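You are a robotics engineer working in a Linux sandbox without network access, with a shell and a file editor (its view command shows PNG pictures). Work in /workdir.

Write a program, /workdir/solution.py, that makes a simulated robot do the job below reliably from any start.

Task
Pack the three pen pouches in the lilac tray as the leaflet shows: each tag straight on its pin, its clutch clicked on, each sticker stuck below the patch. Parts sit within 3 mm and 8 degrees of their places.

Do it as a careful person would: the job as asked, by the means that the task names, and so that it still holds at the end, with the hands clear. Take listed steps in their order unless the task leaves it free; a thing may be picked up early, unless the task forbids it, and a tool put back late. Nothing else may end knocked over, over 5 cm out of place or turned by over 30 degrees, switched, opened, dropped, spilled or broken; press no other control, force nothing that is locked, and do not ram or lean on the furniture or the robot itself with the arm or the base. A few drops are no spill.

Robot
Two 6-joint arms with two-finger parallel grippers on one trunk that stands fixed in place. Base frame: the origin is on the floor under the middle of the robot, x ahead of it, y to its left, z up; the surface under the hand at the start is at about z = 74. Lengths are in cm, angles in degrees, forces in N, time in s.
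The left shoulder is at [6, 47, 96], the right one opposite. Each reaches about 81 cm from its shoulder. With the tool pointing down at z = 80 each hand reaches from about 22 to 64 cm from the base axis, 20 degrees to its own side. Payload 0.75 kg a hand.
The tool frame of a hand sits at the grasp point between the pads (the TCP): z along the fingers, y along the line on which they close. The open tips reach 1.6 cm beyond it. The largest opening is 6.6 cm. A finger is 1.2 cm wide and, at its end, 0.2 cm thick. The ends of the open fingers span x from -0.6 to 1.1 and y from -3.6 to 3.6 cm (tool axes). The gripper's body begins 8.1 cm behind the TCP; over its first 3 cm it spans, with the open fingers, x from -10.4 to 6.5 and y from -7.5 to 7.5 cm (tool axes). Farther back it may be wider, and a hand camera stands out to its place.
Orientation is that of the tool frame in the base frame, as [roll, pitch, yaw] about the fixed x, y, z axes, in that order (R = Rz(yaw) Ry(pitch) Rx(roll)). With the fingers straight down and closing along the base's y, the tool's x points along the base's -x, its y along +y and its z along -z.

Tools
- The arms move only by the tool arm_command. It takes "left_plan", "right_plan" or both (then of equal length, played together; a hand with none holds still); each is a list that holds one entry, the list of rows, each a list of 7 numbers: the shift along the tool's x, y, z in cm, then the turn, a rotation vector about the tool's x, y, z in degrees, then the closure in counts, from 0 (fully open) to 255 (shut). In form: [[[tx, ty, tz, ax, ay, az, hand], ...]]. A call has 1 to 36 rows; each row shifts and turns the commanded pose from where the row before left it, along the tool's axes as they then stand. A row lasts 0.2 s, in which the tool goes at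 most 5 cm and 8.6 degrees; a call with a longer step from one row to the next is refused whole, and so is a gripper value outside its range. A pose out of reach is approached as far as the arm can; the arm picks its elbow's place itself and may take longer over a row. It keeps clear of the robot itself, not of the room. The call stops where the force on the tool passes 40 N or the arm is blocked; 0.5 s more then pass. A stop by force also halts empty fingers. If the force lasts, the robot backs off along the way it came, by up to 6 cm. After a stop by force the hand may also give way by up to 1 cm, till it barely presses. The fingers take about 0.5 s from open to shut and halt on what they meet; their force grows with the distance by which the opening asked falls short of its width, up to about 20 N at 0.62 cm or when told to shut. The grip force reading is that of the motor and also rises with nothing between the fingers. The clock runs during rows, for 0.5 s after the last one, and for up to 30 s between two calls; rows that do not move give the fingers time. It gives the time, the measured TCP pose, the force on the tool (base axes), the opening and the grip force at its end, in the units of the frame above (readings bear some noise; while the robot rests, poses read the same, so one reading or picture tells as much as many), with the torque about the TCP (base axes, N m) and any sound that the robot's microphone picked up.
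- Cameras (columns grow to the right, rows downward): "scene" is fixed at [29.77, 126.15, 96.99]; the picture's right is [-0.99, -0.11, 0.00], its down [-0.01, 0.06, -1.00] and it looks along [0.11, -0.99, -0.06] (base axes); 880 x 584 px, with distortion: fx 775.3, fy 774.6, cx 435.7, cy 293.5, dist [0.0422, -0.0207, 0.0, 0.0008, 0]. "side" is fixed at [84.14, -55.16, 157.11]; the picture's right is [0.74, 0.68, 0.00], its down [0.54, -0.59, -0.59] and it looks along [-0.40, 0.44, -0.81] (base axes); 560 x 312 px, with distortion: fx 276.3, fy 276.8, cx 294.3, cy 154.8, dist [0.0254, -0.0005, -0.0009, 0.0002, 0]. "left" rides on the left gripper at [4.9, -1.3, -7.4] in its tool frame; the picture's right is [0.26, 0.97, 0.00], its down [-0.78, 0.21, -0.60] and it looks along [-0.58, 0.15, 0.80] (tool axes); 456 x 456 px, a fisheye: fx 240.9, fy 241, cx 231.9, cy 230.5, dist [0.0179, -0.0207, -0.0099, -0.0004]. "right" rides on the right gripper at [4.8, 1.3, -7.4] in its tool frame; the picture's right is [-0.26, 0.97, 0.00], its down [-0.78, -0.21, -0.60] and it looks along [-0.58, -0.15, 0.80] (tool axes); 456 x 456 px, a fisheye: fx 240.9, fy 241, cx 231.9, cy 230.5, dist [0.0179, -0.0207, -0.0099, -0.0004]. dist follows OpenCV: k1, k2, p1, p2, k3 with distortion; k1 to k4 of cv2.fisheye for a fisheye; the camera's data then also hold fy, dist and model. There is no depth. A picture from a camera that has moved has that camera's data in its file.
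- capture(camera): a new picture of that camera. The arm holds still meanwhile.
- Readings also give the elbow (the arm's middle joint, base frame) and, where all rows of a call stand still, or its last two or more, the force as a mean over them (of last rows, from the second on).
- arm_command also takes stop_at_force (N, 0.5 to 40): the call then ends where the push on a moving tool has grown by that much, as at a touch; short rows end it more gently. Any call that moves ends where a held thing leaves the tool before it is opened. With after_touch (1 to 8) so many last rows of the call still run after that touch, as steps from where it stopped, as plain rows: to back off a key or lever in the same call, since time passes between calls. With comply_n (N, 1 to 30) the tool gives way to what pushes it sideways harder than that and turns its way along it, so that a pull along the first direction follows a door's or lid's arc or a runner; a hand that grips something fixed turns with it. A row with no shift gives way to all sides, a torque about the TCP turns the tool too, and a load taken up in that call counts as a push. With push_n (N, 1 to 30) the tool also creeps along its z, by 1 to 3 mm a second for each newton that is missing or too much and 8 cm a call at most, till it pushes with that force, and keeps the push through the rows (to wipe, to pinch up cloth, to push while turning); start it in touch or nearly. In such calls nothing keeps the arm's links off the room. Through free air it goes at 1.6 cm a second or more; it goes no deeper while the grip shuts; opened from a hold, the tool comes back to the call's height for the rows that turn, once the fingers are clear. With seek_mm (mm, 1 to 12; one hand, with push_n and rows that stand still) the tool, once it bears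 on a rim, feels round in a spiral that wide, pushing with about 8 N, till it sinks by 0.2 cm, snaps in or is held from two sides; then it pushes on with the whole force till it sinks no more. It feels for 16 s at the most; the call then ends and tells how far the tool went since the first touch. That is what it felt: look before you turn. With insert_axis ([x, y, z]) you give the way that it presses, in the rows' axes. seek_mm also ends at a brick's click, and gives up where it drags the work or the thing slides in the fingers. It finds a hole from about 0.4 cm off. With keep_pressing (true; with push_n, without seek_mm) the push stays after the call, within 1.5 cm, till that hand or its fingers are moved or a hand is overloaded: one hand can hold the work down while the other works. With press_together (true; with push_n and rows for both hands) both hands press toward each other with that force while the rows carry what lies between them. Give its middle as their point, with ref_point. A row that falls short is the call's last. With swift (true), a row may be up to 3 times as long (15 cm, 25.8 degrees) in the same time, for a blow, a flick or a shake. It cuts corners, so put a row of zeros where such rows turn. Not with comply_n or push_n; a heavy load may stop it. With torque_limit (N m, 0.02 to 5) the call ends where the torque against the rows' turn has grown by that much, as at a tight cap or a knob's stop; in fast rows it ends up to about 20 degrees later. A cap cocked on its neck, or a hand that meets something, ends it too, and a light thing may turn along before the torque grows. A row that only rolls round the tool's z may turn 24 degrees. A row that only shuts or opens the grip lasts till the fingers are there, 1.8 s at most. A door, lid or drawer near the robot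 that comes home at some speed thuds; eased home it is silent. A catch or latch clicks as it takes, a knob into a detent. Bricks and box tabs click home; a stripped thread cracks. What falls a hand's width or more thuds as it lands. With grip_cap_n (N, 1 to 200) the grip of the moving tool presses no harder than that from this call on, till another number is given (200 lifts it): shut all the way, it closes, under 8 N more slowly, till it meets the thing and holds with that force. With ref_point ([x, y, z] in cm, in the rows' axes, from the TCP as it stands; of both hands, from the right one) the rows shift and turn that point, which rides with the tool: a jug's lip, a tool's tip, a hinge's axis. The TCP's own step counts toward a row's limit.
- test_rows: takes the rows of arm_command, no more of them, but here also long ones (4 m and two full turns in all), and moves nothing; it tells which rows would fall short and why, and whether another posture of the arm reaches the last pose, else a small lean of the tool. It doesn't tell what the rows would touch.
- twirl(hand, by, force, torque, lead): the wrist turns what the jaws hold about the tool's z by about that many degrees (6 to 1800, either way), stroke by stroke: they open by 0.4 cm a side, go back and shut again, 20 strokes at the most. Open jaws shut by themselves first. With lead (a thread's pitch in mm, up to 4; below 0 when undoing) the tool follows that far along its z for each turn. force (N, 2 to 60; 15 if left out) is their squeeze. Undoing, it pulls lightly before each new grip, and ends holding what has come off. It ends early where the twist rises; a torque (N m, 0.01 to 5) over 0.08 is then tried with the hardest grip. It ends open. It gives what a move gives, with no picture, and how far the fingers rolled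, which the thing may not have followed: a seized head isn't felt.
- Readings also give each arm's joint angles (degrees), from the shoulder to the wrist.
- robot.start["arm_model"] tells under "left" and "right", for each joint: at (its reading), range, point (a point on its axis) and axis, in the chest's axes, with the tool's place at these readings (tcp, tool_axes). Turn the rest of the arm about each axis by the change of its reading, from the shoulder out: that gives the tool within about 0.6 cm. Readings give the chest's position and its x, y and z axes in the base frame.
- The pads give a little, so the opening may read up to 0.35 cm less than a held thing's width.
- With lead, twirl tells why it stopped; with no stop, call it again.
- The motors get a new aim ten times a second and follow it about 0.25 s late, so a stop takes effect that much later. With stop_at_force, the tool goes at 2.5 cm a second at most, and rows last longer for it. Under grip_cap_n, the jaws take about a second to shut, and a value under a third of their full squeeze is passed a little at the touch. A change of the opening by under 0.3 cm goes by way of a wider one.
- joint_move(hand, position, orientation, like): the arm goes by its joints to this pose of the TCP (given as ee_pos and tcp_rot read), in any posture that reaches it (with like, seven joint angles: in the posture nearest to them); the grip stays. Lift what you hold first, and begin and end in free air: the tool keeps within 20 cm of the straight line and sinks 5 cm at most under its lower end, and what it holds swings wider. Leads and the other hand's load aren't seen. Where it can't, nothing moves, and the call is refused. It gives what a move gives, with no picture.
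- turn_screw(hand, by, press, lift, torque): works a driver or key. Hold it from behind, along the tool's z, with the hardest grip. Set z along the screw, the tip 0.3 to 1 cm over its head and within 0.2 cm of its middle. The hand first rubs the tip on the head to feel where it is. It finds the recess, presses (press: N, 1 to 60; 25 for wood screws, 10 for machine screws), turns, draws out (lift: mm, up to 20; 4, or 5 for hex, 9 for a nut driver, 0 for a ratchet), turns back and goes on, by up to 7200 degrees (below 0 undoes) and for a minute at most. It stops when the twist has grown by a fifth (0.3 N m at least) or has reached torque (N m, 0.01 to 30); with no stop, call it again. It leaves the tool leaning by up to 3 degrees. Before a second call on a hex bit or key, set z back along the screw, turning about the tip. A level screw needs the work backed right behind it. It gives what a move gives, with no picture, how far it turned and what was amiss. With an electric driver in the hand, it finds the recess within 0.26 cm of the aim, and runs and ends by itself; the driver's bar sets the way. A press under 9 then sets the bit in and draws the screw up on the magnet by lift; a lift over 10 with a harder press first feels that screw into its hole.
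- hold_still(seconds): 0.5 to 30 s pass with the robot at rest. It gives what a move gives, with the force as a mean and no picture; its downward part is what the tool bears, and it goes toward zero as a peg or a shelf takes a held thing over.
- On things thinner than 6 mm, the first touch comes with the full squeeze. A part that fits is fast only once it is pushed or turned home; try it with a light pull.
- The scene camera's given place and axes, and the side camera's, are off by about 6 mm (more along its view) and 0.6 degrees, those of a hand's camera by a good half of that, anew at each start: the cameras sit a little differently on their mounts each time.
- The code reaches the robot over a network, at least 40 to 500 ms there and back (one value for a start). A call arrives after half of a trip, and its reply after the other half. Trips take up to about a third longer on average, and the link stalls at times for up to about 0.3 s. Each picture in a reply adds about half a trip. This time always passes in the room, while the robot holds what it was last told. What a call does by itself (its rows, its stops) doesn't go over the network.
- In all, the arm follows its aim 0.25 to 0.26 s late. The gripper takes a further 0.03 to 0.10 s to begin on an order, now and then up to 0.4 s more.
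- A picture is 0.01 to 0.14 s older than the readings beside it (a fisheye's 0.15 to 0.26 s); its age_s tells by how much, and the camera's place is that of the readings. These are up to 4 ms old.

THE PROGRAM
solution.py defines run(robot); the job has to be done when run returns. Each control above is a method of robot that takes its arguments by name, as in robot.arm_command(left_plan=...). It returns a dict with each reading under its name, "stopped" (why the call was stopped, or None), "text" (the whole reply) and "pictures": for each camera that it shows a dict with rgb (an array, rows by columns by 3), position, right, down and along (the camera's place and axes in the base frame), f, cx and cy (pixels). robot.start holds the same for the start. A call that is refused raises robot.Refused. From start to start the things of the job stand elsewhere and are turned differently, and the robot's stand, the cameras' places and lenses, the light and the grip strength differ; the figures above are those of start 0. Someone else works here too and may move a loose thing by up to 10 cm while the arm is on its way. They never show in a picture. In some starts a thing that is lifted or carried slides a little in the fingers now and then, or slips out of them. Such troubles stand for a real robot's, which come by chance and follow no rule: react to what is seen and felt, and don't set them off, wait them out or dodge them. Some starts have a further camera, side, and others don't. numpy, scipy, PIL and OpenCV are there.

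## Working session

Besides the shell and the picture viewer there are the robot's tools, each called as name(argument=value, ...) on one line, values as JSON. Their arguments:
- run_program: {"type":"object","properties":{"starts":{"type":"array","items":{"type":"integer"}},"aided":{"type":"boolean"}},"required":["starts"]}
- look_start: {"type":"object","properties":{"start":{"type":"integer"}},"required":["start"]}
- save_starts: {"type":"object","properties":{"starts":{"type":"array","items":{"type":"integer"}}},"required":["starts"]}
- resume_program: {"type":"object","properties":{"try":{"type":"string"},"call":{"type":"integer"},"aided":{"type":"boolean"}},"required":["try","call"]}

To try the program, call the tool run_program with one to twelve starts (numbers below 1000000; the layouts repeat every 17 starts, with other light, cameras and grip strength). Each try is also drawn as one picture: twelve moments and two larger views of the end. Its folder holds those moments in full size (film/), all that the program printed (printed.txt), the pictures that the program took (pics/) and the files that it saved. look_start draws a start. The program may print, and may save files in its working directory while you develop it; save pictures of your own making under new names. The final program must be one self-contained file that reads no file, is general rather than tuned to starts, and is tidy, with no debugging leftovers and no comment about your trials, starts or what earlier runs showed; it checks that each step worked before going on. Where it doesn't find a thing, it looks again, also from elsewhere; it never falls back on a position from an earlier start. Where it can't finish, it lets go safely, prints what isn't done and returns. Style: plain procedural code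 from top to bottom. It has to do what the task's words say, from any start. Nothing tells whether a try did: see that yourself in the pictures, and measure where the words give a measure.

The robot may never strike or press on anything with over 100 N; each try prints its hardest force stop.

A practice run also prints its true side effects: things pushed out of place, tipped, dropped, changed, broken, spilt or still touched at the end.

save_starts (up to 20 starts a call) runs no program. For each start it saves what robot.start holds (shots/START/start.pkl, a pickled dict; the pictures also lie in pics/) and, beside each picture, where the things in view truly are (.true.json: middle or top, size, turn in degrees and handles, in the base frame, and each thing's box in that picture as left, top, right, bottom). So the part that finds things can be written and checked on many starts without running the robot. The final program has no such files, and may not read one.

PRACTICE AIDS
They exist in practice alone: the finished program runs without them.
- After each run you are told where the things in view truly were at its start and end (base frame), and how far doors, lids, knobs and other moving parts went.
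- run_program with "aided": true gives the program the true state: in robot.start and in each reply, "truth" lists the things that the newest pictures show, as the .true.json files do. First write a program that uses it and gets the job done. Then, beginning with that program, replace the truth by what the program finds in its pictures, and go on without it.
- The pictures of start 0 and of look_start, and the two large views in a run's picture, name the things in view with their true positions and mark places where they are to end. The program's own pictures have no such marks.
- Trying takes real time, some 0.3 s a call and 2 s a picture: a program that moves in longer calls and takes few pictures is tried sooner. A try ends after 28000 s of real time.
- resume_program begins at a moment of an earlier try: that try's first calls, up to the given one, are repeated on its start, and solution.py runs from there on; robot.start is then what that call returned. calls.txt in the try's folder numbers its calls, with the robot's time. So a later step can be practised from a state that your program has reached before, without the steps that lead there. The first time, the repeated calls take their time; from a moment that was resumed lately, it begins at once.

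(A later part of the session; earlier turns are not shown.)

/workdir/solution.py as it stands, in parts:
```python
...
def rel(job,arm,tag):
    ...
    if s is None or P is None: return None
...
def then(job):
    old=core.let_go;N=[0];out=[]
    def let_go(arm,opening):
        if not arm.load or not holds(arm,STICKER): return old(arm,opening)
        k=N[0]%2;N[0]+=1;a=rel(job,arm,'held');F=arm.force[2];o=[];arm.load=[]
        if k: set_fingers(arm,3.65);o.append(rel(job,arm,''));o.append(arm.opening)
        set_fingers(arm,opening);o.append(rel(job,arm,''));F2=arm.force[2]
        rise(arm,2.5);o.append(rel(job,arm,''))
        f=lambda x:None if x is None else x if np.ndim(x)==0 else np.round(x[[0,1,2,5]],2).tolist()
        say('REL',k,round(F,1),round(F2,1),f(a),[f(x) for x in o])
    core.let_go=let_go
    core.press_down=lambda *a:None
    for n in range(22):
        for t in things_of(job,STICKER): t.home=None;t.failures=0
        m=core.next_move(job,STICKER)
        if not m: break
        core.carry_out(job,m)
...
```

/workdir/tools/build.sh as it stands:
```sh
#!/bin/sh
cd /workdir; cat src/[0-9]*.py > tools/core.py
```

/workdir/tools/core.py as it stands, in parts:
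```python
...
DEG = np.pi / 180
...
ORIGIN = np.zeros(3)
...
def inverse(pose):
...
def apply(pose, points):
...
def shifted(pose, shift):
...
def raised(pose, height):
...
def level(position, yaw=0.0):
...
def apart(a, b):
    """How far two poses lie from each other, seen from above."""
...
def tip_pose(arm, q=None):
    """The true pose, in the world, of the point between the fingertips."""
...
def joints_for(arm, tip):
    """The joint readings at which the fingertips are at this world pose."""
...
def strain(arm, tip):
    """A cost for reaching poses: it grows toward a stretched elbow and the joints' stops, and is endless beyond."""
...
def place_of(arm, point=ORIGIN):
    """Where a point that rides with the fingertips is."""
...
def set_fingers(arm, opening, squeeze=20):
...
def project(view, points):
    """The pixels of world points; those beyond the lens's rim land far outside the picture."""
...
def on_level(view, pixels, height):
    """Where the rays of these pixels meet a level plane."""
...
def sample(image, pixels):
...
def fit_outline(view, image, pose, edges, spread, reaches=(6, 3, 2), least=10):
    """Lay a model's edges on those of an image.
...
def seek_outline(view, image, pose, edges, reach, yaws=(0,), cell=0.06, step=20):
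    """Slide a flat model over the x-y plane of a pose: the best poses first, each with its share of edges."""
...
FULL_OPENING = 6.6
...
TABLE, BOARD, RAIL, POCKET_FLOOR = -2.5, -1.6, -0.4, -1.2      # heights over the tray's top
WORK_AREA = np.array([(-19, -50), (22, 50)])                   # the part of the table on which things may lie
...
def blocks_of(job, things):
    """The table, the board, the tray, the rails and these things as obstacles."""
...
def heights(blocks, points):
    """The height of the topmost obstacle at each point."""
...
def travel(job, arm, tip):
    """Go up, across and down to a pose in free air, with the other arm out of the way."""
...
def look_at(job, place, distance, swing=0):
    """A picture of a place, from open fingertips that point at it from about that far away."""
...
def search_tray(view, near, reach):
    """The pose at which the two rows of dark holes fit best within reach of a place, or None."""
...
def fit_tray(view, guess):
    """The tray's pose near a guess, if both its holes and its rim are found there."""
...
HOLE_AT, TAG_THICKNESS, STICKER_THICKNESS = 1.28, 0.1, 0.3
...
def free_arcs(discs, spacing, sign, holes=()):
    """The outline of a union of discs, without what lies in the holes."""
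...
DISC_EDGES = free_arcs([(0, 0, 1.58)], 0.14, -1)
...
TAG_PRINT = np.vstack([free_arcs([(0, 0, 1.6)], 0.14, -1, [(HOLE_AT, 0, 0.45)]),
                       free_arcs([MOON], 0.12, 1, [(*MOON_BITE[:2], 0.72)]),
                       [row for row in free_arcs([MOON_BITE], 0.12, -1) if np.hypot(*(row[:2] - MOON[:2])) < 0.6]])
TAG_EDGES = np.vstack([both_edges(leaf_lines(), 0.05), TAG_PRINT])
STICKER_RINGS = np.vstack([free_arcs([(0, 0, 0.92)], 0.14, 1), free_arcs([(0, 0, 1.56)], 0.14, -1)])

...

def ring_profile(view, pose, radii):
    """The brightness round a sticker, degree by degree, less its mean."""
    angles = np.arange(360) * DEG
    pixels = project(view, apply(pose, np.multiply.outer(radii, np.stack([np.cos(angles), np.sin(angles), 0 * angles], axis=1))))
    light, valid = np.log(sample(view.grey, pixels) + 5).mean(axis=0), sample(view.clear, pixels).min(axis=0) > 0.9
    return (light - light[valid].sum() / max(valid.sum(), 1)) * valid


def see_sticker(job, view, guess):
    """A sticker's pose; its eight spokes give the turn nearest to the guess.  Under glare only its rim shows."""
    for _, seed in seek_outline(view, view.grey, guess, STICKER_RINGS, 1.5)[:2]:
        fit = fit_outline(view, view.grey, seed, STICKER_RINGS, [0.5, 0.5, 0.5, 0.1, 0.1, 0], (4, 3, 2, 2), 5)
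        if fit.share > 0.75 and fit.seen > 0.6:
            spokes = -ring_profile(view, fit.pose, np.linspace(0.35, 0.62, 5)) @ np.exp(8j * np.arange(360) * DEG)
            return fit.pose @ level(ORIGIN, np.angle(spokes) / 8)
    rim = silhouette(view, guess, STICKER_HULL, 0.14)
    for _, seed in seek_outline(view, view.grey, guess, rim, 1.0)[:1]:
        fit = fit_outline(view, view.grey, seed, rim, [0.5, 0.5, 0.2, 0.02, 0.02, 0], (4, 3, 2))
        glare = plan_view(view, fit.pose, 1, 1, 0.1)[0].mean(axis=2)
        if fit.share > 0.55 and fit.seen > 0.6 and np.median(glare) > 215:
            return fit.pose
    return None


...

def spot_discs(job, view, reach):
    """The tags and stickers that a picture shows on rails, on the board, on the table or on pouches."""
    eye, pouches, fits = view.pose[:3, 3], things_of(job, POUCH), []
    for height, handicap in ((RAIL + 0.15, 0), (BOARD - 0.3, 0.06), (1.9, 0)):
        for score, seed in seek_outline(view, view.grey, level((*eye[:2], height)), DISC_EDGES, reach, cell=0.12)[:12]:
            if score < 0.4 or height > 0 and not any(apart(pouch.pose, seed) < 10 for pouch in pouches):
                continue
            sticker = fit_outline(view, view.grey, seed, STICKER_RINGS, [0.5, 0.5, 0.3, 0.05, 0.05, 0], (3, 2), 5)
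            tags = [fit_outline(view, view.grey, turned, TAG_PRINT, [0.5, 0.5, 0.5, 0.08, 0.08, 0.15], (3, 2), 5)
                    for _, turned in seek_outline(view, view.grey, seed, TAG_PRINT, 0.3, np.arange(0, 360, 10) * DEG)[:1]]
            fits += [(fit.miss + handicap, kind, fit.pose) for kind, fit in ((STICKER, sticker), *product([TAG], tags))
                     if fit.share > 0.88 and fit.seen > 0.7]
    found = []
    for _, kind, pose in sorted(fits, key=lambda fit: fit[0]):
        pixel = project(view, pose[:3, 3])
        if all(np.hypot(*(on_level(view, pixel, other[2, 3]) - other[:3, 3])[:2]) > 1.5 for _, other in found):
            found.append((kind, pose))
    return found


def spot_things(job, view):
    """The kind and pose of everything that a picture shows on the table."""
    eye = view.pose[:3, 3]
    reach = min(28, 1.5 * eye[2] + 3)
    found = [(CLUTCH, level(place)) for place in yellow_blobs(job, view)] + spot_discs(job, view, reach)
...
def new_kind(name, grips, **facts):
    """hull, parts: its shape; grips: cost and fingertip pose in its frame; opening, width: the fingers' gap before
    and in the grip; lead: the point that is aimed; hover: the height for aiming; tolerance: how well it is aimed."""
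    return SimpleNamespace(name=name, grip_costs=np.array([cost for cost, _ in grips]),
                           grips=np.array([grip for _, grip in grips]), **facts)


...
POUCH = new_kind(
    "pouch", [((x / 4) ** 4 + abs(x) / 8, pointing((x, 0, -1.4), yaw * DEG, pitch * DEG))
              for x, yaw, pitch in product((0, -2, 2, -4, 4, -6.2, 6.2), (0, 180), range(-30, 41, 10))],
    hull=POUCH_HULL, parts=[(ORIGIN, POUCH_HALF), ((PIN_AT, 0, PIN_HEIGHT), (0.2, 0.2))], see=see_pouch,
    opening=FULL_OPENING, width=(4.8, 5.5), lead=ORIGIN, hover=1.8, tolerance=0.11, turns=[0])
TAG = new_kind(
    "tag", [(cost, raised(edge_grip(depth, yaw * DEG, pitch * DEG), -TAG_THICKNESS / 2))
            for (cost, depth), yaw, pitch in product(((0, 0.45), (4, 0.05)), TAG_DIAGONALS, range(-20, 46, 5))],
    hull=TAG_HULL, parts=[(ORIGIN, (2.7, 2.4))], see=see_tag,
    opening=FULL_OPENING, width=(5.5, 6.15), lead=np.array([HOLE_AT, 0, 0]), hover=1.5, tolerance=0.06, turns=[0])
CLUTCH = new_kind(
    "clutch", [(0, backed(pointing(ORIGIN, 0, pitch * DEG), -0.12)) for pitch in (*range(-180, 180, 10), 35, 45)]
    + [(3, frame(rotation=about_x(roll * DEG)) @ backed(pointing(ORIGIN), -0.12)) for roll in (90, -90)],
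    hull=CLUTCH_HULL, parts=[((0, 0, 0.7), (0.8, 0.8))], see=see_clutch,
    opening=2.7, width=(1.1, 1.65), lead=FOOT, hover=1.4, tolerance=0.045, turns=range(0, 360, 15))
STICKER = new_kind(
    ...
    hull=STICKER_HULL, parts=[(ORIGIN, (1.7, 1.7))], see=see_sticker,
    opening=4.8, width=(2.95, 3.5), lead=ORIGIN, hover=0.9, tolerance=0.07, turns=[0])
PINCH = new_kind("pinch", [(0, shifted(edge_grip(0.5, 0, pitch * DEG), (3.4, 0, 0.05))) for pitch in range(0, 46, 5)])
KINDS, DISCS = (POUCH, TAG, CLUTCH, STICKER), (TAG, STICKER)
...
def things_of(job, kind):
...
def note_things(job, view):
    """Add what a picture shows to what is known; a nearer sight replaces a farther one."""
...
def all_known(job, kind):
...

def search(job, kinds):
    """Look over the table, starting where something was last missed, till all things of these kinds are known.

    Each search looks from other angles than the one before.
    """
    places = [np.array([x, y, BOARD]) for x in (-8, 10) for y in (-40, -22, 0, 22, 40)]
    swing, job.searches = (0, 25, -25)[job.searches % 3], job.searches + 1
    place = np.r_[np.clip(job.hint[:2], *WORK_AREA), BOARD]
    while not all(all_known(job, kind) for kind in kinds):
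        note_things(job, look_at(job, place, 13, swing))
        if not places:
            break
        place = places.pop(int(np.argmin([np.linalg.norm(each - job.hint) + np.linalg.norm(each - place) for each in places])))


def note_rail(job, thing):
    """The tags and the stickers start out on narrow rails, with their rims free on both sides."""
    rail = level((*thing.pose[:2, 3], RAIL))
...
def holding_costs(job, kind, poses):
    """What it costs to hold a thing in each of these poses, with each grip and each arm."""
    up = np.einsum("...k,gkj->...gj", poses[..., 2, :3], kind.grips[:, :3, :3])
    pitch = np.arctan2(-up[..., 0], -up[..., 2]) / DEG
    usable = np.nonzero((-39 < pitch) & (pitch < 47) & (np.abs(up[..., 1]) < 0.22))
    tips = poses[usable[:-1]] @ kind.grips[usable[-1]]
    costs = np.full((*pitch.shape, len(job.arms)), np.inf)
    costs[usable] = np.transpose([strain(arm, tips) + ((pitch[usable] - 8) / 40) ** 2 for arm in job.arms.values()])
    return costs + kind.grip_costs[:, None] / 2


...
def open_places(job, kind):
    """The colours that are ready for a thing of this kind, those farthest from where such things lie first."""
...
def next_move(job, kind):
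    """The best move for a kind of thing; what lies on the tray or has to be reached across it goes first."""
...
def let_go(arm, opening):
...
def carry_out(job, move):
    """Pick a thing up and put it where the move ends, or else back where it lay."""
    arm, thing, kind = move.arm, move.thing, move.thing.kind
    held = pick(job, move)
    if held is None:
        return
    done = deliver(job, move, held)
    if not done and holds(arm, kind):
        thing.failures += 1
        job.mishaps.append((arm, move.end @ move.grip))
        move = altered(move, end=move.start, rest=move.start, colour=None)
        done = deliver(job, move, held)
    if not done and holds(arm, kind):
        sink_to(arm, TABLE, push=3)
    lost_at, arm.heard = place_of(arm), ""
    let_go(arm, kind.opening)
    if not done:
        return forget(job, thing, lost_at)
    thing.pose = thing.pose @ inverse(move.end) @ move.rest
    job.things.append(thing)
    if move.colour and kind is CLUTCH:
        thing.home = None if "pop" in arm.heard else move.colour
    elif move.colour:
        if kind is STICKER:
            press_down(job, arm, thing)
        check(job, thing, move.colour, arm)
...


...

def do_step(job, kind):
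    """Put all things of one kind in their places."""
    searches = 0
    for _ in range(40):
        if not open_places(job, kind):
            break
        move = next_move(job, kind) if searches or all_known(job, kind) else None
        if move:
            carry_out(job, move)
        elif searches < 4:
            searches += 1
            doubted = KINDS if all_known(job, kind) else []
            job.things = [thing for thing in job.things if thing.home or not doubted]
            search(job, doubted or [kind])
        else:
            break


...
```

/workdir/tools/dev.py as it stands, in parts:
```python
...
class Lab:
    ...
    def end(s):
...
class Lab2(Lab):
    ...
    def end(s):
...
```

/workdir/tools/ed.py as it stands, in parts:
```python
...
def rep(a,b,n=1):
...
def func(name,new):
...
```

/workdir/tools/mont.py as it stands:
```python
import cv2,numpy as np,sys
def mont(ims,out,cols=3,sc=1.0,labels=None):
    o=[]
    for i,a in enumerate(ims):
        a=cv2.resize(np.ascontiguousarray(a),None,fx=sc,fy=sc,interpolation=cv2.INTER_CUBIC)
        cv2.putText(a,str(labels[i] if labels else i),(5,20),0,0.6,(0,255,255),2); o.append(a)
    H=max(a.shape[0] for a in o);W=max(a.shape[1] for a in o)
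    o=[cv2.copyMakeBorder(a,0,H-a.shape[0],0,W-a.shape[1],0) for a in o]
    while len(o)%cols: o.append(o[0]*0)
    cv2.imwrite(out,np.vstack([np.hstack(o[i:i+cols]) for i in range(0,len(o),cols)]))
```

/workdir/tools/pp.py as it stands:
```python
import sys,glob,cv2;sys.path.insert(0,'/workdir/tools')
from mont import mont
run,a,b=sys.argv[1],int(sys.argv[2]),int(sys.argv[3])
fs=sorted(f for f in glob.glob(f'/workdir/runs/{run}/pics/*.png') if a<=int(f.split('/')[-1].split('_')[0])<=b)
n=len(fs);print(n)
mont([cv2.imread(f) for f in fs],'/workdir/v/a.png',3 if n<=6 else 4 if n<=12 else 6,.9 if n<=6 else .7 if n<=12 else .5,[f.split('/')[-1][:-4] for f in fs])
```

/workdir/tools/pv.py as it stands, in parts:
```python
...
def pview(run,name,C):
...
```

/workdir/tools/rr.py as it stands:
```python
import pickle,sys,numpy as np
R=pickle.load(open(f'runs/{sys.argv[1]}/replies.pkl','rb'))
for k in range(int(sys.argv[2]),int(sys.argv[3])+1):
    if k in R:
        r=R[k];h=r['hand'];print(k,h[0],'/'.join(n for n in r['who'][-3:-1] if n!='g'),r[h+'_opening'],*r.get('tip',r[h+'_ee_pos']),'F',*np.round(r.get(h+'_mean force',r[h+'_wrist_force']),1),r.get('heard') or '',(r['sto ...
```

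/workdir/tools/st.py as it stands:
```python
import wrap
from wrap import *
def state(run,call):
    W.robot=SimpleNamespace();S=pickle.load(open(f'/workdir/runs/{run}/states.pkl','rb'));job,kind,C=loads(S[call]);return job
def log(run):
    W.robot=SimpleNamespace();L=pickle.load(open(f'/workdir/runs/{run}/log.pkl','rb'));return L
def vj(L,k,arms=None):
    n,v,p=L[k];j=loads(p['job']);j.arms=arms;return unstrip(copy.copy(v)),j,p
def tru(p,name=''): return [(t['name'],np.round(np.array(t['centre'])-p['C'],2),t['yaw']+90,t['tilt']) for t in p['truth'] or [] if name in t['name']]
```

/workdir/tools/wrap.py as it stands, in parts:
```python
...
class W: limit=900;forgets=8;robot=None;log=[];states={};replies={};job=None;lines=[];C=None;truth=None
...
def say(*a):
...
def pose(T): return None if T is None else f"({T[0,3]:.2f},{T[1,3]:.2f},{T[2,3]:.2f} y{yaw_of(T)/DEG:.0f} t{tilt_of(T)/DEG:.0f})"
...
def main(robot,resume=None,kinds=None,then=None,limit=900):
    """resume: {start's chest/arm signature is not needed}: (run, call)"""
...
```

```bash
cd /workdir && grep -E 'REL|picked None|FORGET|!!|lowered False' runs/049_start61/trace.txt | cut -c1-220
```

```text
115 REL 0 8.4 0.6 [-0.08, 0.01, -0.04, 0.83] [[-0.08, 0.01, -0.05, 0.89], [-0.07, 0.0, -0.08, 0.93]]
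151 REL 1 9.6 0.1 [0.04, -0.0, -0.03, 0.38] [[0.05, -0.03, -0.04, 1.14], 3.68, [0.05, -0.01, -0.04, 1.17], [0.07, -0.01, -0.09, 1.01]]
184 REL 0 8.6 1.0 [-0.04, -0.01, -0.02, 0.38] [[-0.03, 0.14, -0.04, 0.23], [-0.02, 0.13, -0.07, 0.22]]
201  picked None 4.76
233 REL 1 8.2 0.7 [0.09, -0.02, -0.03, -0.34] [[0.19, -0.08, -0.06, -0.63], 3.68, [0.12, 0.17, -0.05, -2.19], [0.12, 0.17, -0.06, -2.65]]
268 REL 0 9.6 0.2 [0.2, 0.05, -0.08, -0.03] [[0.13, 0.43, -0.01, 0.15], [0.17, 0.45, -0.07, -0.06]]
308 REL 1 11.7 0.8 [0.1, -0.07, -0.03, 0.1] [[0.09, -0.02, -0.02, 0.46], 3.64, [0.11, -0.16, -0.04, 0.62], [0.12, -0.17, -0.07, 0.78]]
343 REL 0 7.8 -0.5 [-0.05, -0.07, 0.0, 0.11] [[-0.01, -0.13, -0.07, 0.25], [-0.01, -0.13, -0.08, 0.41]]
378 REL 1 10.4 1.2 [-0.0, -0.01, -0.01, -0.02] [[0.03, -0.02, -0.06, -0.07], 3.68, [0.03, -0.02, -0.07, 0.06], [0.01, -0.0, -0.05, 0.13]]
413 REL 0 10.0 -0.1 [-0.06, -0.04, -0.01, -0.02] [[-0.04, -0.04, -0.04, 0.1], [-0.03, -0.04, -0.08, 0.3]]
448 REL 1 8.1 0.8 [-0.0, -0.08, -0.03, -0.04] [[0.01, -0.06, -0.05, -0.1], 3.6, [0.02, -0.08, -0.05, 0.09], [0.05, -0.08, -0.1, 0.04]]
478 REL 0 9.5 0.1 [0.17, -0.02, -0.05, 0.21] [[0.17, -0.04, -0.07, 0.61], [0.19, -0.03, -0.11, 0.39]]
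514 REL 1 10.8 1.2 [0.01, -0.06, -0.05, 0.07] [[0.04, -0.06, -0.07, -0.25], 3.67, [0.06, -0.08, -0.09, -0.12], [0.06, -0.08, -0.13, -0.07]]
546 REL 0 8.6 -0.0 [0.01, -0.04, -0.04, 0.19] [[0.03, -0.04, -0.06, -0.08], [0.03, -0.05, -0.09, -0.14]]
581 REL 1 9.9 1.0 [0.01, -0.03, -0.02, -0.36] [[0.04, -0.08, -0.07, -0.36], 3.66, [0.04, -0.07, -0.08, -0.38], [0.03, -0.06, -0.07, -0.38]]
613 REL 0 10.4 1.6 [0.11, -0.03, -0.04, -0.34] [[0.01, 0.31, -0.03, -0.32], [0.03, 0.31, -0.08, -0.58]]
648 REL 1 11.1 1.1 [-0.06, -0.05, -0.03, 0.21] [[-0.07, -0.04, -0.03, 0.02], 3.64, [-0.06, -0.05, -0.04, -0.03], [-0.04, -0.04, -0.07, 0.31]]
680 REL 0 8.7 0.3 [-0.05, -0.05, -0.03, -0.06] [[-0.04, -0.01, -0.05, -0.48], [-0.03, -0.02, -0.1, -0.19]]
714 REL 1 8.7 1.0 [0.1, -0.03, -0.03, 0.3] [[0.12, 0.0, -0.06, 0.36], 3.69, [0.1, 0.03, -0.04, -0.07], [0.1, 0.03, -0.06, 0.01]]
747 REL 0 12.2 -0.0 [-0.06, -0.06, -0.01, -0.09] [[-0.03, -0.07, -0.06, 0.15], [-0.04, -0.06, -0.05, 0.32]]
780 REL 1 8.0 -0.1 [0.02, -0.05, -0.05, 0.13] [[0.02, -0.06, -0.06, -0.11], 3.67, [0.03, -0.07, -0.07, 0.07], [0.02, -0.06, -0.06, -0.27]]
813 REL 0 9.8 1.1 [0.07, 0.01, -0.03, 0.91] [[0.06, 0.12, -0.04, 0.16], [0.08, 0.12, -0.08, 0.22]]
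```

```bash
cd /workdir && python3 - <<'E'
s=open('solution.py').read()
s=s.replace("""        if k: set_fingers(arm,3.65);o.append(rel(job,arm,''));o.append(arm.opening)
        set_fingers(arm,opening);o.append(rel(job,arm,''));F2=arm.force[2]
""","""        set_fingers(arm,3.65)
        if k: set_fingers(arm,4.0)
        F2=arm.force[2]
""").replace("range(22)","range(26)")
open('solution.py','w').write(s)
E
```

```text
(no output)
```

resume_program(try="047_start61", call=85, aided=true)

```text
start 61: the program ran to its end; ended at 1901 s after 860 calls; force stops 0; side effects: none; picture: runs/050_start61/film.png
truly, at the start (base frame, cm): black pen pouch middle [52.2, 19.4, 76.1], turned -95.0 degrees; small hang tag middle [35.9, -46.5, 76.2], turned -87.0 degrees; domed sticker middle [35.9, -61.1, 76.3], turned -90.0 degrees; blue pen pouch middle [30.7, -4.8, 77.0], turned -55.0 degrees; small hang tag middle [42.5, -46.5, 76.2], turned -94.0 degrees; domed sticker middle [42.5, -61.1, 76.3], turned -90.0 degrees; red pen pouch middle [50.2, 0.8, 77.0], turned 117.0 degrees; small hang tag middle [49.1, -46.5, 76.2], turned -88.0 degrees; domed sticker middle [49.1, -61.1, 76.3], turned -90.0 degrees; pin clutch middle [27.9, -26.3, 74.6], turned 157.0 degrees; pin clutch middle [55.5, -56.4, 74.6], turned 23.0 degrees; pin clutch middle [41.8, -69.6, 74.6], turned -98.0 degrees; lilac packing tray middle [43.3, -27.5, 75.7], turned -90.0 degrees; green work board middle [42.5, -27.5, 75.0], turned -90.0 degrees
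truly, at the end (base frame, cm): black pen pouch middle [52.2, 19.4, 76.1], turned -95.0 degrees; small hang tag middle [36.0, -46.5, 76.2], turned -87.0 degrees; domed sticker middle [36.0, -61.1, 76.3], turned -90.0 degrees; blue pen pouch middle [30.8, -4.8, 77.0], turned -55.0 degrees; small hang tag middle [42.6, -46.5, 76.2], turned -94.0 degrees; domed sticker middle [39.3, -35.5, 79.0], turned -87.0 degrees; red pen pouch middle [44.1, -35.5, 77.4], turned -89.0 degrees; small hang tag middle [49.2, -46.5, 76.2], turned -88.0 degrees; domed sticker middle [38.9, -35.7, 78.7], turned -88.0 degrees; pin clutch middle [27.9, -26.3, 74.6], turned 157.0 degrees; pin clutch middle [55.5, -56.4, 74.6], turned 23.0 degrees; pin clutch middle [41.8, -69.6, 74.6], turned -98.0 degrees; green work board middle [42.6, -27.5, 75.0], turned -90.0 degrees; lilac packing tray middle [43.9, -27.4, 75.7], turned -89.0 degrees; tagging leaflet middle [77.3, -36.4, 87.3], turned -97.0 degrees
calls 945 views 148 real 1080 cpu 18 home 1
```

```bash
cd /workdir && grep -E 'REL|picked None|FORGET|!!|lowered False' runs/050_start61/trace.txt | cut -c1-220
```

```text
118 REL 0 10.9 1.0 [-0.1, -0.09, 0.18, 0.54] [[-0.08, 0.08, -0.08, -0.66]]
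136  picked None 4.74
169 REL 1 10.8 0.8 [0.05, -0.07, -0.02, 0.0] [[0.07, -0.01, -0.09, 0.35]]
204 REL 0 14.0 0.1 [0.04, -0.08, -0.03, 0.29] [[0.05, -0.09, -0.05, 0.74]]
239 REL 1 11.1 0.4 [-0.06, -0.09, -0.03, -0.06] [[-0.03, 0.08, -0.11, 2.6]]
271 REL 0 10.5 0.9 [-0.03, -0.12, -0.02, 0.08] [[-0.0, -0.1, -0.08, 0.35]]
305 REL 1 8.9 0.7 [-0.01, -0.02, -0.02, 0.22] [[0.04, -0.02, -0.13, 0.06]]
340 REL 0 12.0 0.8 [0.06, -0.06, -0.04, 0.18] [[0.09, -0.05, -0.11, -0.16]]
375 REL 1 10.6 0.8 [-0.07, -0.09, -0.01, 0.01] [[-0.0, -0.1, -0.08, -0.75]]
407 REL 0 9.9 1.1 [-0.02, -0.07, -0.02, 0.17] [[-0.02, -0.03, -0.04, -0.5]]
446 REL 1 10.2 1.0 [-0.09, -0.06, -0.03, -0.01] [[-0.05, -0.09, -0.11, 0.07]]
479 REL 0 11.8 0.8 [0.06, -0.08, -0.03, 0.27] [[0.08, -0.09, -0.08, 0.33]]
513 REL 1 11.2 1.2 [0.18, 0.04, -0.03, -0.37] [[0.19, -0.07, -0.07, -0.18]]
547 REL 0 10.2 1.2 [0.01, 0.0, 0.04, 0.15] [[0.05, -0.11, -0.09, 0.62]]
567   !! stopped in row 8 (right hand): the held thing left the tool; the commanded  None ['travel', 'go', 'follow']
569  FORGET sticker
597 REL 1 9.7 -0.2 [0.09, 0.01, 0.31, 0.22] [[0.1, -0.02, 0.23, 0.3]]
630 REL 0 8.5 1.1 [-0.07, 0.0, 0.55, 0.31] [[-0.02, 0.07, 0.23, 0.74]]
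666 REL 1 9.8 0.4 [0.02, -0.08, 0.27, 0.22] [[0.02, 0.09, 0.24, 0.24]]
698 REL 0 9.1 1.5 [0.09, -0.02, 0.26, 0.56] [[0.09, -0.02, 0.27, 0.78]]
735 REL 1 10.9 0.7 [0.42, -0.01, 0.26, 0.48] [[0.45, -0.02, 0.23, 0.74]]
767 REL 0 10.2 1.1 [-0.03, -0.01, 0.53, 1.05] [[-0.05, -0.08, 0.23, 1.37]]
801 REL 1 11.4 0.6 [0.06, 0.03, 0.25, 0.2] [[0.03, 0.02, 0.26, -1.71]]
834 REL 0 9.4 1.9 [0.03, 0.06, 0.25, -0.41] [[0.15, 0.17, 0.2, -0.99]]
872 REL 1 12.1 0.9 [0.07, -0.06, 0.26, 0.5] [[0.04, 0.07, 0.27, 0.15]]
908 REL 0 12.3 1.1 [0.05, -0.02, 0.28, 0.51] [[0.06, 0.16, 0.24, 1.4]]
943 REL 1 11.5 0.2 [0.16, -0.04, 0.25, 0.64] [[0.27, 0.08, 0.25, 2.04]]
```

```bash
cd /workdir && awk '$1>=549 && $1<=572' runs/050_start61/trace.txt | cut -c1-200; python3 tools/rr.py 050_start61 552 570 | cut -c1-200;  awk '$1>=120 && $1<=140' runs/050_start61/trace.txt | cut -c1-200; python3 tools/rr.py 050_start61 127 137 | cut -c1-200; python3 tools/rr.py 049_start61 194 202 | cut -c1-200
```

```text
549  patch (0.45,-7.77,2.10 y0 t0)
549  CHECK v78 sticker red True (0.07,-0.12,-0.10 y0 t0) T(-4.6,-7.9,2.1 y1 t0)
549 MOVE sticker right 1 (-4.58,-7.93,2.29 y1 t0) y11p-5 > red y10p-5
552  seen v79 True (-4.58,-7.92,2.30 y1 t0) T(-4.6,-7.9,2.1 y1 t0)
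555  home True [0.02 0.07 0.11] 2c drag 3.6
562  reached True [ 0.06  0.04 -0.23] F 4.1
564  picked (-0.09,-0.02,-0.01 y-0 t0) 3.25
566  held v80 (-0.00,-0.01,0.02 y0 t0) (-6.71,-7.96,4.16 y1 t0) T(-6.6,-8.0,3.9 y1 t0)
566  patch (0.44,-7.80,2.10 y0 t0)
567   !! stopped in row 8 (right hand): the held thing left the tool; the commanded  None ['travel', 'go', 'follow']
569  FORGET sticker
569 MOVE sticker right 1 (-0.96,-33.88,-0.74 y-0 t0) y-0p-10 > red y0p-10
571  seen v81 True (-0.75,-33.53,-0.13 y0 t0) T(-0.8,-33.6,-0.2 y0 t0)
553 r travel/go 4.81 -4.59 -8.11 4.59 F 0.3 -0.5 3.2  
554 r home_in 4.81 -4.62 -7.74 3.31 F 1.8 1.8 3.6  
555 r home_in 4.81 -4.57 -7.85 3.17 F 1.8 1.9 3.6  
556 r reach_down/sink_to 4.81 -4.56 -7.85 3.0 F 1.8 1.7 3.7  
557 r reach_down/sink_to 4.81 -4.56 -7.85 2.75 F 1.8 1.4 4.3  
558 r reach_down/sink_to 4.81 -4.58 -7.86 2.58 F 1.8 1.3 3.8  
559 r reach_down/sink_to 4.81 -4.57 -7.85 2.3 F 1.7 1.6 4.0  
560 r reach_down/sink_to 4.81 -4.54 -7.88 2.15 F 1.7 1.8 3.8  
561 r reach_down/sink_to 4.81 -4.55 -7.87 1.87 F 1.7 1.3 4.2  
562 r reach_down/sink_to 4.76 -4.54 -7.88 1.83 F 2.8 1.4 7.6  
563 r pick 3.26 -4.52 -7.85 2.07 F -1.0 0.4 11.2  
564 r rise/go 3.25 -4.64 -7.91 4.87 F -1.0 -1.2 -6.2  
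565 r travel/go 3.25 -6.61 -7.9 3.91 F 0.8 0.7 3.4  
567 r travel/go 0.98 -5.05 -7.77 4.8 F 5.3 1.1 -4.4  stopped in row 8 (right hand): the held thing left the tool;
568 r let_go/let_go 4.83 -5.07 -7.78 4.81 F 0.8 0.7 -0.5  
569 r rise/go 4.83 -4.47 -7.69 9.47 F -0.9 -1.0 -6.6  
570 r travel/go 4.83 -0.97 -33.49 1.73 F 1.6 -1.7 3.5  
120  patch (0.00,-8.06,2.06 y0 t0)
120  CHECK v5 sticker red True (-0.09,0.08,-0.07 y-1 t0) T(-5.2,-8.0,2.1 y0 t0)
120 MOVE sticker right 1 (-5.19,-8.03,2.29 y-0 t0) y-0p5 > red y0p5
123  seen v6 True (-5.18,-8.04,2.27 y-0 t0) T(-5.2,-8.0,2.1 y0 t0)
126  home True [ 0.04 -0.1   0.19] 2c drag 3.9
133  reached True [ 0.07 -0.07 -0.22] F 4.6
136  picked None 4.74
136 MOVE sticker right 1 (-5.18,-8.04,2.27 y-0 t0) y10p-5 > red y10p-5
138  seen v7 True (-5.16,-7.98,2.29 y-0 t0) T(-5.1,-8.0,2.1 y0 t0)
127 r reach_down/sink_to 4.76 -5.09 -8.13 3.03 F 1.3 1.3 4.0  
128 r reach_down/sink_to 4.76 -5.07 -8.12 2.77 F 1.1 1.1 3.6  
129 r reach_down/sink_to 4.76 -5.06 -8.14 2.59 F 1.9 1.2 3.5  
130 r reach_down/sink_to 4.76 -5.12 -8.13 2.34 F 2.0 1.1 4.3  
131 r reach_down/sink_to 4.76 -5.15 -8.14 2.1 F 1.7 1.0 3.6  
132 r reach_down/sink_to 4.76 -5.17 -8.14 1.87 F 0.4 -0.2 4.9  
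133 r reach_down/sink_to 4.79 -5.11 -8.11 1.82 F -1.3 -0.1 8.6  
134 r pick 4.53 -5.06 -8.1 1.83 F -2.2 -1.1 10.1  
135 r let_go/let_go 4.74 -4.95 -8.05 2.02 F -1.5 -0.4 2.4  
136 r rise/go 4.74 -4.9 -8.01 4.85 F -1.2 -0.3 -5.9  
137 r travel/go 4.74 -5.66 -8.1 4.5 F -3.7 -0.2 2.3  
194 r reach_down/sink_to 4.75 -4.86 -7.67 2.52 F 0.8 0.9 3.6  
195 r reach_down/sink_to 4.75 -4.85 -7.67 2.25 F 0.4 1.0 3.8  
196 r reach_down/sink_to 4.75 -4.84 -7.68 2.09 F 1.0 0.6 3.6  
197 r reach_down/sink_to 4.75 -4.88 -7.69 1.9 F 1.5 1.6 5.1  
198 r reach_down/sink_to 4.76 -4.86 -7.68 1.84 F 0.2 0.2 9.8  
199 r pick 3.72 -4.77 -7.78 1.99 F -4.6 -1.6 13.1  
200 r let_go/let_go 4.76 -4.77 -7.73 2.09 F -1.4 0.3 1.2  
201 r rise/go 4.76 -4.72 -7.75 4.85 F -0.8 -0.8 -6.3  
202 r travel/go 4.76 -4.94 -7.6 4.85 F 1.4 2.3 3.9  
```

```bash
cd /workdir/tools && cat > t37.py <<'E'
from pv import *
C=(43.5,-7.3,76.5);job=SimpleNamespace(tray=np.eye(4),rails=[],things=[SimpleNamespace(kind=POUCH,pose=level((0,y,2)),home=c) for c,y in POCKETS.items()])
HUB=free_arcs([(0,0,.92)],.14,1)
for n in ('665_right','667_right','690_right','692_right','694_right','696_right'):
    v=pview('048_start109',n,C);g=search_tray(v,ORIGIN,6);f=g is not None and fit_tray(v,g)
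    if not f: print(n,'no tray');continue
    v.pose=inverse(f.pose)@v.pose;print(n)
    for name,E in(('hub',HUB),('rings',STICKER_RINGS)):
      for cell in(.12,.07):
        o=[]
        for k,(s,p) in enumerate(seek_outline(v,v.grey,level((*v.pose[:2,3],2.2)),E,22,cell=cell)[:25]):
            if min(np.hypot(p[0,3]-x,p[1,3]-y) for x,y in((-5.8,-7.8),(-5,0),(-5,8)))<.7:
                f=fit_outline(v,v.grey,p,STICKER_RINGS,[0.5, 0.5, 0.3, 0.05, 0.05, 0], (3, 2), 5);o.append((k,round(float(s),2),round(p[1,3]),round(f.share,2)))
        print('  ',name,cell,o)
E
python3 t37.py | sed 's/np.float64//g'; cat t29.py
```

```text
665_right
   hub 0.12 [(0, 0.95, 8, (0.88)), (1, 0.91, 0, (0.83)), (8, 0.79, -8, (0.89))]
   hub 0.07 [(0, 0.93, 8, (0.89)), (1, 0.84, 0, (0.81)), (4, 0.79, -8, (0.87))]
   rings 0.12 [(4, 0.52, 0, (0.83)), (21, 0.34, 8, (0.89))]
   rings 0.07 [(0, 0.77, 0, (0.82)), (3, 0.57, 8, (0.89)), (7, 0.43, -8, (0.88))]
667_right
   hub 0.12 [(0, 0.89, 8, (0.94)), (3, 0.86, 0, (0.95)), (4, 0.76, -8, (0.87))]
   hub 0.07 [(0, 0.87, 0, (0.95)), (1, 0.86, 8, (0.94)), (2, 0.83, -8, (0.87))]
   rings 0.12 [(4, 0.44, 0, (0.94))]
   rings 0.07 [(0, 0.77, 0, (0.94)), (1, 0.62, 8, (0.93)), (4, 0.48, -8, (0.87))]
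690_right
   hub 0.12 [(0, 0.96, 8, (0.99)), (1, 0.93, 0, (0.94))]
   hub 0.07 [(0, 0.95, 8, (0.99)), (1, 0.89, 0, (0.94)), (10, 0.62, -8, (0.67))]
   rings 0.12 [(3, 0.47, 0, (0.95)), (5, 0.43, 8, (0.99))]
   rings 0.07 [(0, 0.78, 0, (0.94)), (1, 0.7, 8, (0.99))]
692_right
   hub 0.12 [(0, 0.92, -8, (0.94)), (3, 0.86, 0, (0.93))]
   hub 0.07 [(0, 0.91, -8, (0.94)), (1, 0.85, 0, (0.92))]
   rings 0.12 [(4, 0.51, -8, (0.94))]
   rings 0.07 [(0, 0.88, -8, (0.94)), (6, 0.42, 0, (0.92))]
694_right
   hub 0.12 [(7, 0.74, -8, (0.18))]
   hub 0.07 [(11, 0.59, -8, (0.63))]
   rings 0.12 []
   rings 0.07 [(9, 0.33, 0, (0.6))]
696_right
   hub 0.12 [(0, 0.93, 8, (0.85)), (1, 0.91, -8, (0.98)), (4, 0.88, 0, (0.86))]
   hub 0.07 [(0, 0.9, -8, (0.98)), (1, 0.88, 0, (0.88)), (2, 0.84, 8, (0.84))]
   rings 0.12 []
   rings 0.07 [(0, 0.76, -8, (0.98)), (1, 0.7, 8, (0.84)), (3, 0.61, 0, (0.88))]
# discs in search views against the truth
from st import *
import time
for run in sys.argv[1:]:
    L=log(run);t0=time.time();out=[]
    for k in range(len(L)):
        if L[k][0]!='search': continue
        v,j,p=vj(L,k)
        for kind,P in spot_discs(j,v,min(28,1.5*v.pose[2,3]+3)):
            T=tru(p,kind.name)
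            e=min((P[:3,3]-c for _,c,_,_ in T),key=np.linalg.norm) if T else np.full(3,99)
            out.append(f"{kind.name[0]}{k}:{np.hypot(*e[:2]):.1f}/{e[2]:.1f}")
    print(run,round(time.time()-t0),*out)
```

```bash
cd /workdir && cat > /tmp/e1.py <<'E'
import sys; sys.path.insert(0,'/workdir/tools')
from ed import *
rep('STICKER_RINGS = np.vstack([free_arcs([(0, 0, 0.92)], 0.14, 1), free_arcs([(0, 0, 1.56)], 0.14, -1)])',
'''HUB_EDGES = free_arcs([(0, 0, 0.92)], 0.14, 1)
STICKER_RINGS = np.vstack([HUB_EDGES, free_arcs([(0, 0, 1.56)], 0.14, -1)])''')
func('ring_profile','''
def spokes_of(view, pose):
    """The eightfold pattern in the brightness round a sticker's middle: a complex number for its strength and its turn."""
    angles = np.arange(360) * DEG
    rings = np.multiply.outer(np.linspace(0.35, 0.62, 5), np.stack([np.cos(angles), np.sin(angles), 0 * angles], axis=1))
    pixels = project(view, apply(pose, rings))
    light, valid = np.log(sample(view.grey, pixels) + 5).mean(axis=0), sample(view.clear, pixels).min(axis=0) > 0.9
    light = (light - light[valid].sum() / max(valid.sum(), 1)) * valid
    return -light @ np.exp(8j * angles) / (np.linalg.norm(light) * np.sqrt(180) + 1e-9)
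''')
rep('''            spokes = -ring_profile(view, fit.pose, np.linspace(0.35, 0.62, 5)) @ np.exp(8j * np.arange(360) * DEG)
            return fit.pose @ level(ORIGIN, np.angle(spokes) / 8)''','''            return fit.pose @ level(ORIGIN, np.angle(spokes_of(view, fit.pose)) / 8)''')
func('spot_discs','''
def spot_discs(job, view, reach):
    """The tags and stickers that a picture shows on rails, on the board, on the table or on pouches."""
    eye, pouches, fits = view.pose[:3, 3], things_of(job, POUCH), []
    for (height, handicap), kind in product(((RAIL + 0.15, 0), (BOARD - 0.3, 0.06), (2.1, 0)), DISCS):
        seeds = seek_outline(view, view.grey, level((*eye[:2], height)), DISC_EDGES if kind is TAG else HUB_EDGES, reach, cell=0.12)
        for score, seed in seeds[:12]:
            if score < 0.4 or height > 0 and not any(apart(pouch.pose, seed) < 10 for pouch in pouches):
                continue
            if kind is TAG:
                seed = next((pose for _, pose in seek_outline(view, view.grey, seed, TAG_PRINT, 0.3, np.arange(0, 360, 10) * DEG)), seed)
            for tilt, reaches in ((0.06, (3, 2)), (0.4, (5, 3, 2))):
                fit = fit_outline(view, view.grey, seed, TAG_PRINT if kind is TAG else STICKER_RINGS,
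                                  [0.5, 0.5, 0.4, tilt, tilt, 0.15 * (kind is TAG)], reaches, 5)
                least = 0.88 if kind is TAG else 0.95 - 0.3 * min(0.7, abs(spokes_of(view, fit.pose)))
                if fit.share > least and fit.seen > 0.7:
                    fits.append((fit.miss + handicap + tilt / 3, kind, fit.pose))
    found = []
    for _, kind, pose in sorted(fits, key=lambda fit: fit[0]):
        pixel = project(view, pose[:3, 3])
        if all(np.hypot(*(on_level(view, pixel, other[2, 3]) - other[:3, 3])[:2]) > 1.5 for _, other in found):
            found.append((kind, pose))
    return found
''')
rep('''opening=4.8, width=(2.95, 3.5)''','''opening=4.2, width=(2.95, 3.5)''')
rep('''    lost_at, arm.heard = place_of(arm), ""
    let_go(arm, kind.opening)''','''    lost_at, arm.heard = place_of(arm), ""
    let_go(arm, kind.release)''')
rep("opening=FULL_OPENING, width=(4.8, 5.5),","opening=FULL_OPENING, width=(4.8, 5.5), release=FULL_OPENING,")
rep("opening=FULL_OPENING, width=(5.5, 6.15), lead=np.array([HOLE_AT, 0, 0]), hover=1.5, tolerance=0.06, turns=[0])","opening=FULL_OPENING, width=(5.5, 6.15), release=FULL_OPENING, lead=np.array([HOLE_AT, 0, 0]), hover=1.5, tolerance=0.06, turns=[0])")
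rep("opening=2.7, width=(1.1, 1.65),","opening=2.7, width=(1.1, 1.65), release=2.7,")
rep("opening=4.2, width=(2.95, 3.5),","opening=4.2, width=(2.95, 3.5), release=3.75,")
rep('''grips: cost and fingertip pose in its frame; opening, width: the fingers' gap before
    and in the grip; lead: the point that is aimed; hover: the height for aiming; tolerance: how well it is aimed."""''',
'''grips: cost and fingertip pose in its frame; opening, width, release: the fingers' gap
    before, in and after the grip; lead: the point that is aimed; hover: the height for aiming; tolerance: how well it is aimed."""''')
E
python3 /tmp/e1.py && sh tools/build.sh && cd tools && python3 t29.py 047_start38 047_start39 047_start61 047_start63 | cut -c1-2500
```

```text
047_start38 81 t22:0.1/0.0 t22:0.2/0.1 t24:0.0/0.0 t24:0.0/0.0 s24:0.1/-0.2 t25:0.2/-0.1 t25:0.0/0.1 t25:0.0/0.0 s25:0.4/-0.4 s25:0.1/-0.1 t25:14.6/0.1 t71:0.2/0.0 t71:0.1/0.1 s72:0.4/-0.3 s72:3.2/-2.2 t73:0.2/0.1 t76:0.1/-0.1 s76:0.1/-0.0 s76:0.4/-0.2 t76:0.3/-0.2 t77:0.1/0.2 t77:0.1/0.2 t77:0.0/0.1 s78:0.1/-0.2 t79:0.2/0.1 t80:0.2/-0.0 t80:0.2/0.1 s80:0.7/-0.4 s81:1.0/-0.4 s84:0.1/0.2 t84:0.1/0.0 t84:0.1/-0.0 s84:0.2/-0.1 t84:0.1/0.1 t85:0.2/0.2 t85:0.2/0.1 t85:0.2/0.1 s86:0.3/-0.2 t86:0.0/0.0 s87:0.7/-0.2 s87:0.7/-0.4 t88:0.2/-0.0 t89:0.3/0.2 s92:0.1/-0.0 s92:0.2/-0.2 t92:0.1/-0.1 t92:0.1/-0.1 t92:2.6/-2.1 t93:0.2/0.2 t93:0.1/0.0 t93:0.1/0.0 s94:0.1/-0.1 t94:0.1/0.1 t94:0.0/0.0 t95:0.2/0.1 t95:0.1/0.0 s96:0.4/-0.2 s96:0.5/-0.1 t97:0.2/0.0 t100:0.3/-0.2 s100:0.2/-0.1 t100:0.2/-0.2 s100:0.3/-0.1 t101:0.2/0.1 t101:0.2/0.0 t101:0.2/0.0 s102:0.1/-0.2 t108:0.2/0.1 t109:0.2/-0.1 s109:0.6/-0.4 t109:0.2/0.1 s110:0.9/-0.3 s113:0.1/0.2 t113:0.1/0.0 t113:0.1/-0.0 s113:0.4/-0.2 t114:0.2/0.2 t114:0.2/0.1 s115:0.2/-0.2 s116:0.7/-0.4 t117:0.2/-0.0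 t118:0.2/0.1 s121:0.1/-0.0 t121:0.1/-0.2 t121:0.1/-0.1 t121:0.1/-0.1 s121:0.2/-0.2 t122:0.2/0.1 t122:0.2/0.1 t122:0.2/0.1 s123:0.2/-0.1 t123:0.0/0.1 t124:0.1/0.0 s125:0.4/-0.1 t126:0.2/0.0 t129:0.2/-0.1 s129:0.2/-0.1 t129:0.2/-0.1 s129:0.2/-0.1 t130:0.2/0.1 t130:0.2/0.1 t130:0.2/0.1 s131:0.1/-0.1 t132:0.2/0.1 t133:0.2/0.0 s133:0.7/-0.4 t133:0.3/0.1 s134:0.9/-0.4 s137:0.1/0.1 t137:0.1/0.0 t137:0.1/-0.0 s137:0.3/-0.2 t138:0.2/0.1 t138:0.2/0.1 t138:0.2/0.1 t139:0.0/0.0 s139:0.3/-0.3
047_start39 12 t22:0.1/0.1 t22:0.0/0.0 t23:0.2/0.1 t23:0.1/0.0 t24:0.1/0.0 t24:0.1/0.1 s24:0.2/-0.1 t25:0.1/0.1 t25:0.1/-0.1 s25:0.7/-0.6 t25:0.1/-0.2 s25:0.4/-0.5 s25:0.2/-0.1 t26:0.1/0.2 s26:0.7/-0.6 s26:0.3/-0.5
047_start61 9 t22:0.0/0.1 t22:0.2/-0.1 t22:0.2/-0.1 t23:0.0/-0.0 t24:0.1/-0.1 s24:0.3/-0.5 s24:0.4/-0.6 t25:0.1/-0.2 t25:0.2/-0.2 t25:0.3/-0.3 s25:0.4/-0.5 s25:0.8/-0.7
047_start63 18 t22:0.1/0.1 t22:0.2/-0.0 t24:0.0/0.0 t24:0.0/0.0 s24:0.1/-0.2 t25:0.0/0.1 t25:0.0/0.1 t25:0.1/-0.1 s25:0.4/-0.5 s25:0.1/-0.2 t68:0.0/0.1 t69:0.0/0.1 t70:0.0/0.1 t71:0.0/0.1
```

```bash
cd /workdir && cat > /tmp/e1.py <<'E'
import sys; sys.path.insert(0,'/workdir/tools')
from ed import *
rep('''        pixel = project(view, pose[:3, 3])
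        if all(np.hypot(*(on_level(view, pixel, other[2, 3]) - other[:3, 3])[:2]) > 1.5 for _, other in found):
''','''        pixel, sight = project(view, pose[:3, 3]), np.linspace(pose[:3, 3], eye, 40)
        if (all(np.hypot(*(on_level(view, pixel, other[2, 3]) - other[:3, 3])[:2]) > 1.5 for _, other in found)
                and (heights(blocks_of(job, pouches), sight) - sight[:, 2]).max() < 1.3):
''')
func('search','''
def search(job, kinds):
    """Look over the table, starting where something was last missed, till all things of these kinds are known.

    Each search looks from other angles than the one before.
    """
    places = [np.array([x, y, BOARD]) for x in (-8, 10) for y in (-40, -22, 0, 22, 40)]
    swing, job.searches = (0, 25, -25)[job.searches % 3], job.searches + 1
    place = np.r_[np.clip(job.hint[:2], *WORK_AREA), BOARD]
    if POUCH not in kinds:
        note_things(job, look_at(job, place, 7, -swing))
    while not all(all_known(job, kind) for kind in kinds):
        note_things(job, look_at(job, place, 13, swing))
        if not places:
            break
        place = places.pop(int(np.argmin([np.linalg.norm(each - job.hint) + np.linalg.norm(each - place) for each in places])))
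''')
func('do_step','''
def do_step(job, kind):
    """Put all things of one kind in their places; where no move is found, look at everything afresh."""
    stuck = 0
    for _ in range(40):
        if not open_places(job, kind) or stuck > 3:
            break
        if not all_known(job, kind):
            search(job, [kind])
        elif stuck:
            job.things = [thing for thing in job.things if thing.home]
            search(job, KINDS)
        move = next_move(job, kind)
        stuck = 0 if move else stuck + 1
        if move:
            carry_out(job, move)
''')
rep('''    costs[usable] = np.transpose([strain(arm, tips) + ((pitch[usable] - 8) / 40) ** 2 for arm in job.arms.values()])''',
'''    leaning = ((pitch[usable] - 8) / 40) ** 2 + (up[..., 1][usable] / 0.2) ** 2
    costs[usable] = np.transpose([strain(arm, tips) + leaning for arm in job.arms.values()])''')
rep("(np.abs(up[..., 1]) < 0.22))","(np.abs(up[..., 1]) < (0.22 if kind is CLUTCH else 0.45)))")
E
python3 /tmp/e1.py && sh tools/build.sh && cat > tools/dropsol.py <<'E'
import sys; sys.path.insert(0,'/workdir/tools')
import wrap
from wrap import *
CHANCE={'pouch':.5,'tag':.6,'clutch':.5,'sticker':.6}
def run(robot):
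    rng=np.random.default_rng(int(abs(robot.start['left_ee_pos'][0])*1000));W.forgets=60;real=core.deliver;travel=core.travel;count={}
    def deliver(job,move,held):
        arm,kind=move.arm,move.thing.kind
        if rng.random()>CHANCE[kind.name] or count.get(kind.name,0)>=5: return real(job,move,held)
        count[kind.name]=count.get(kind.name,0)+1
        arm.load=[apply(held,kind.hull)];u=min(1,rng.uniform(0,1.25));a,b=move.start@move.grip,move.end@move.grip
        tip=tip_pose(arm,joints_for(arm,raised(a,5))*(1-u)+u*joints_for(arm,raised(b,5)))
        low=apply(tip,arm.load[0])[:,2].min();tip=raised(tip,(7 if u<1 else 4.5)-low)
        if u==1: tip=shifted(tip,(rng.uniform(-3,1),rng.uniform(-2,2),0))
        travel(job,arm,tip);set_fingers(arm,min(6.6,kind.opening+1));set_fingers(arm,0);say(' DROP',kind.name,pose(tip_pose(arm)@held))
        return False
    core.deliver=deliver
    wrap.main(robot,limit=1900)
E
cp tools/dropsol.py solution.py
```

```text
(no output)
```

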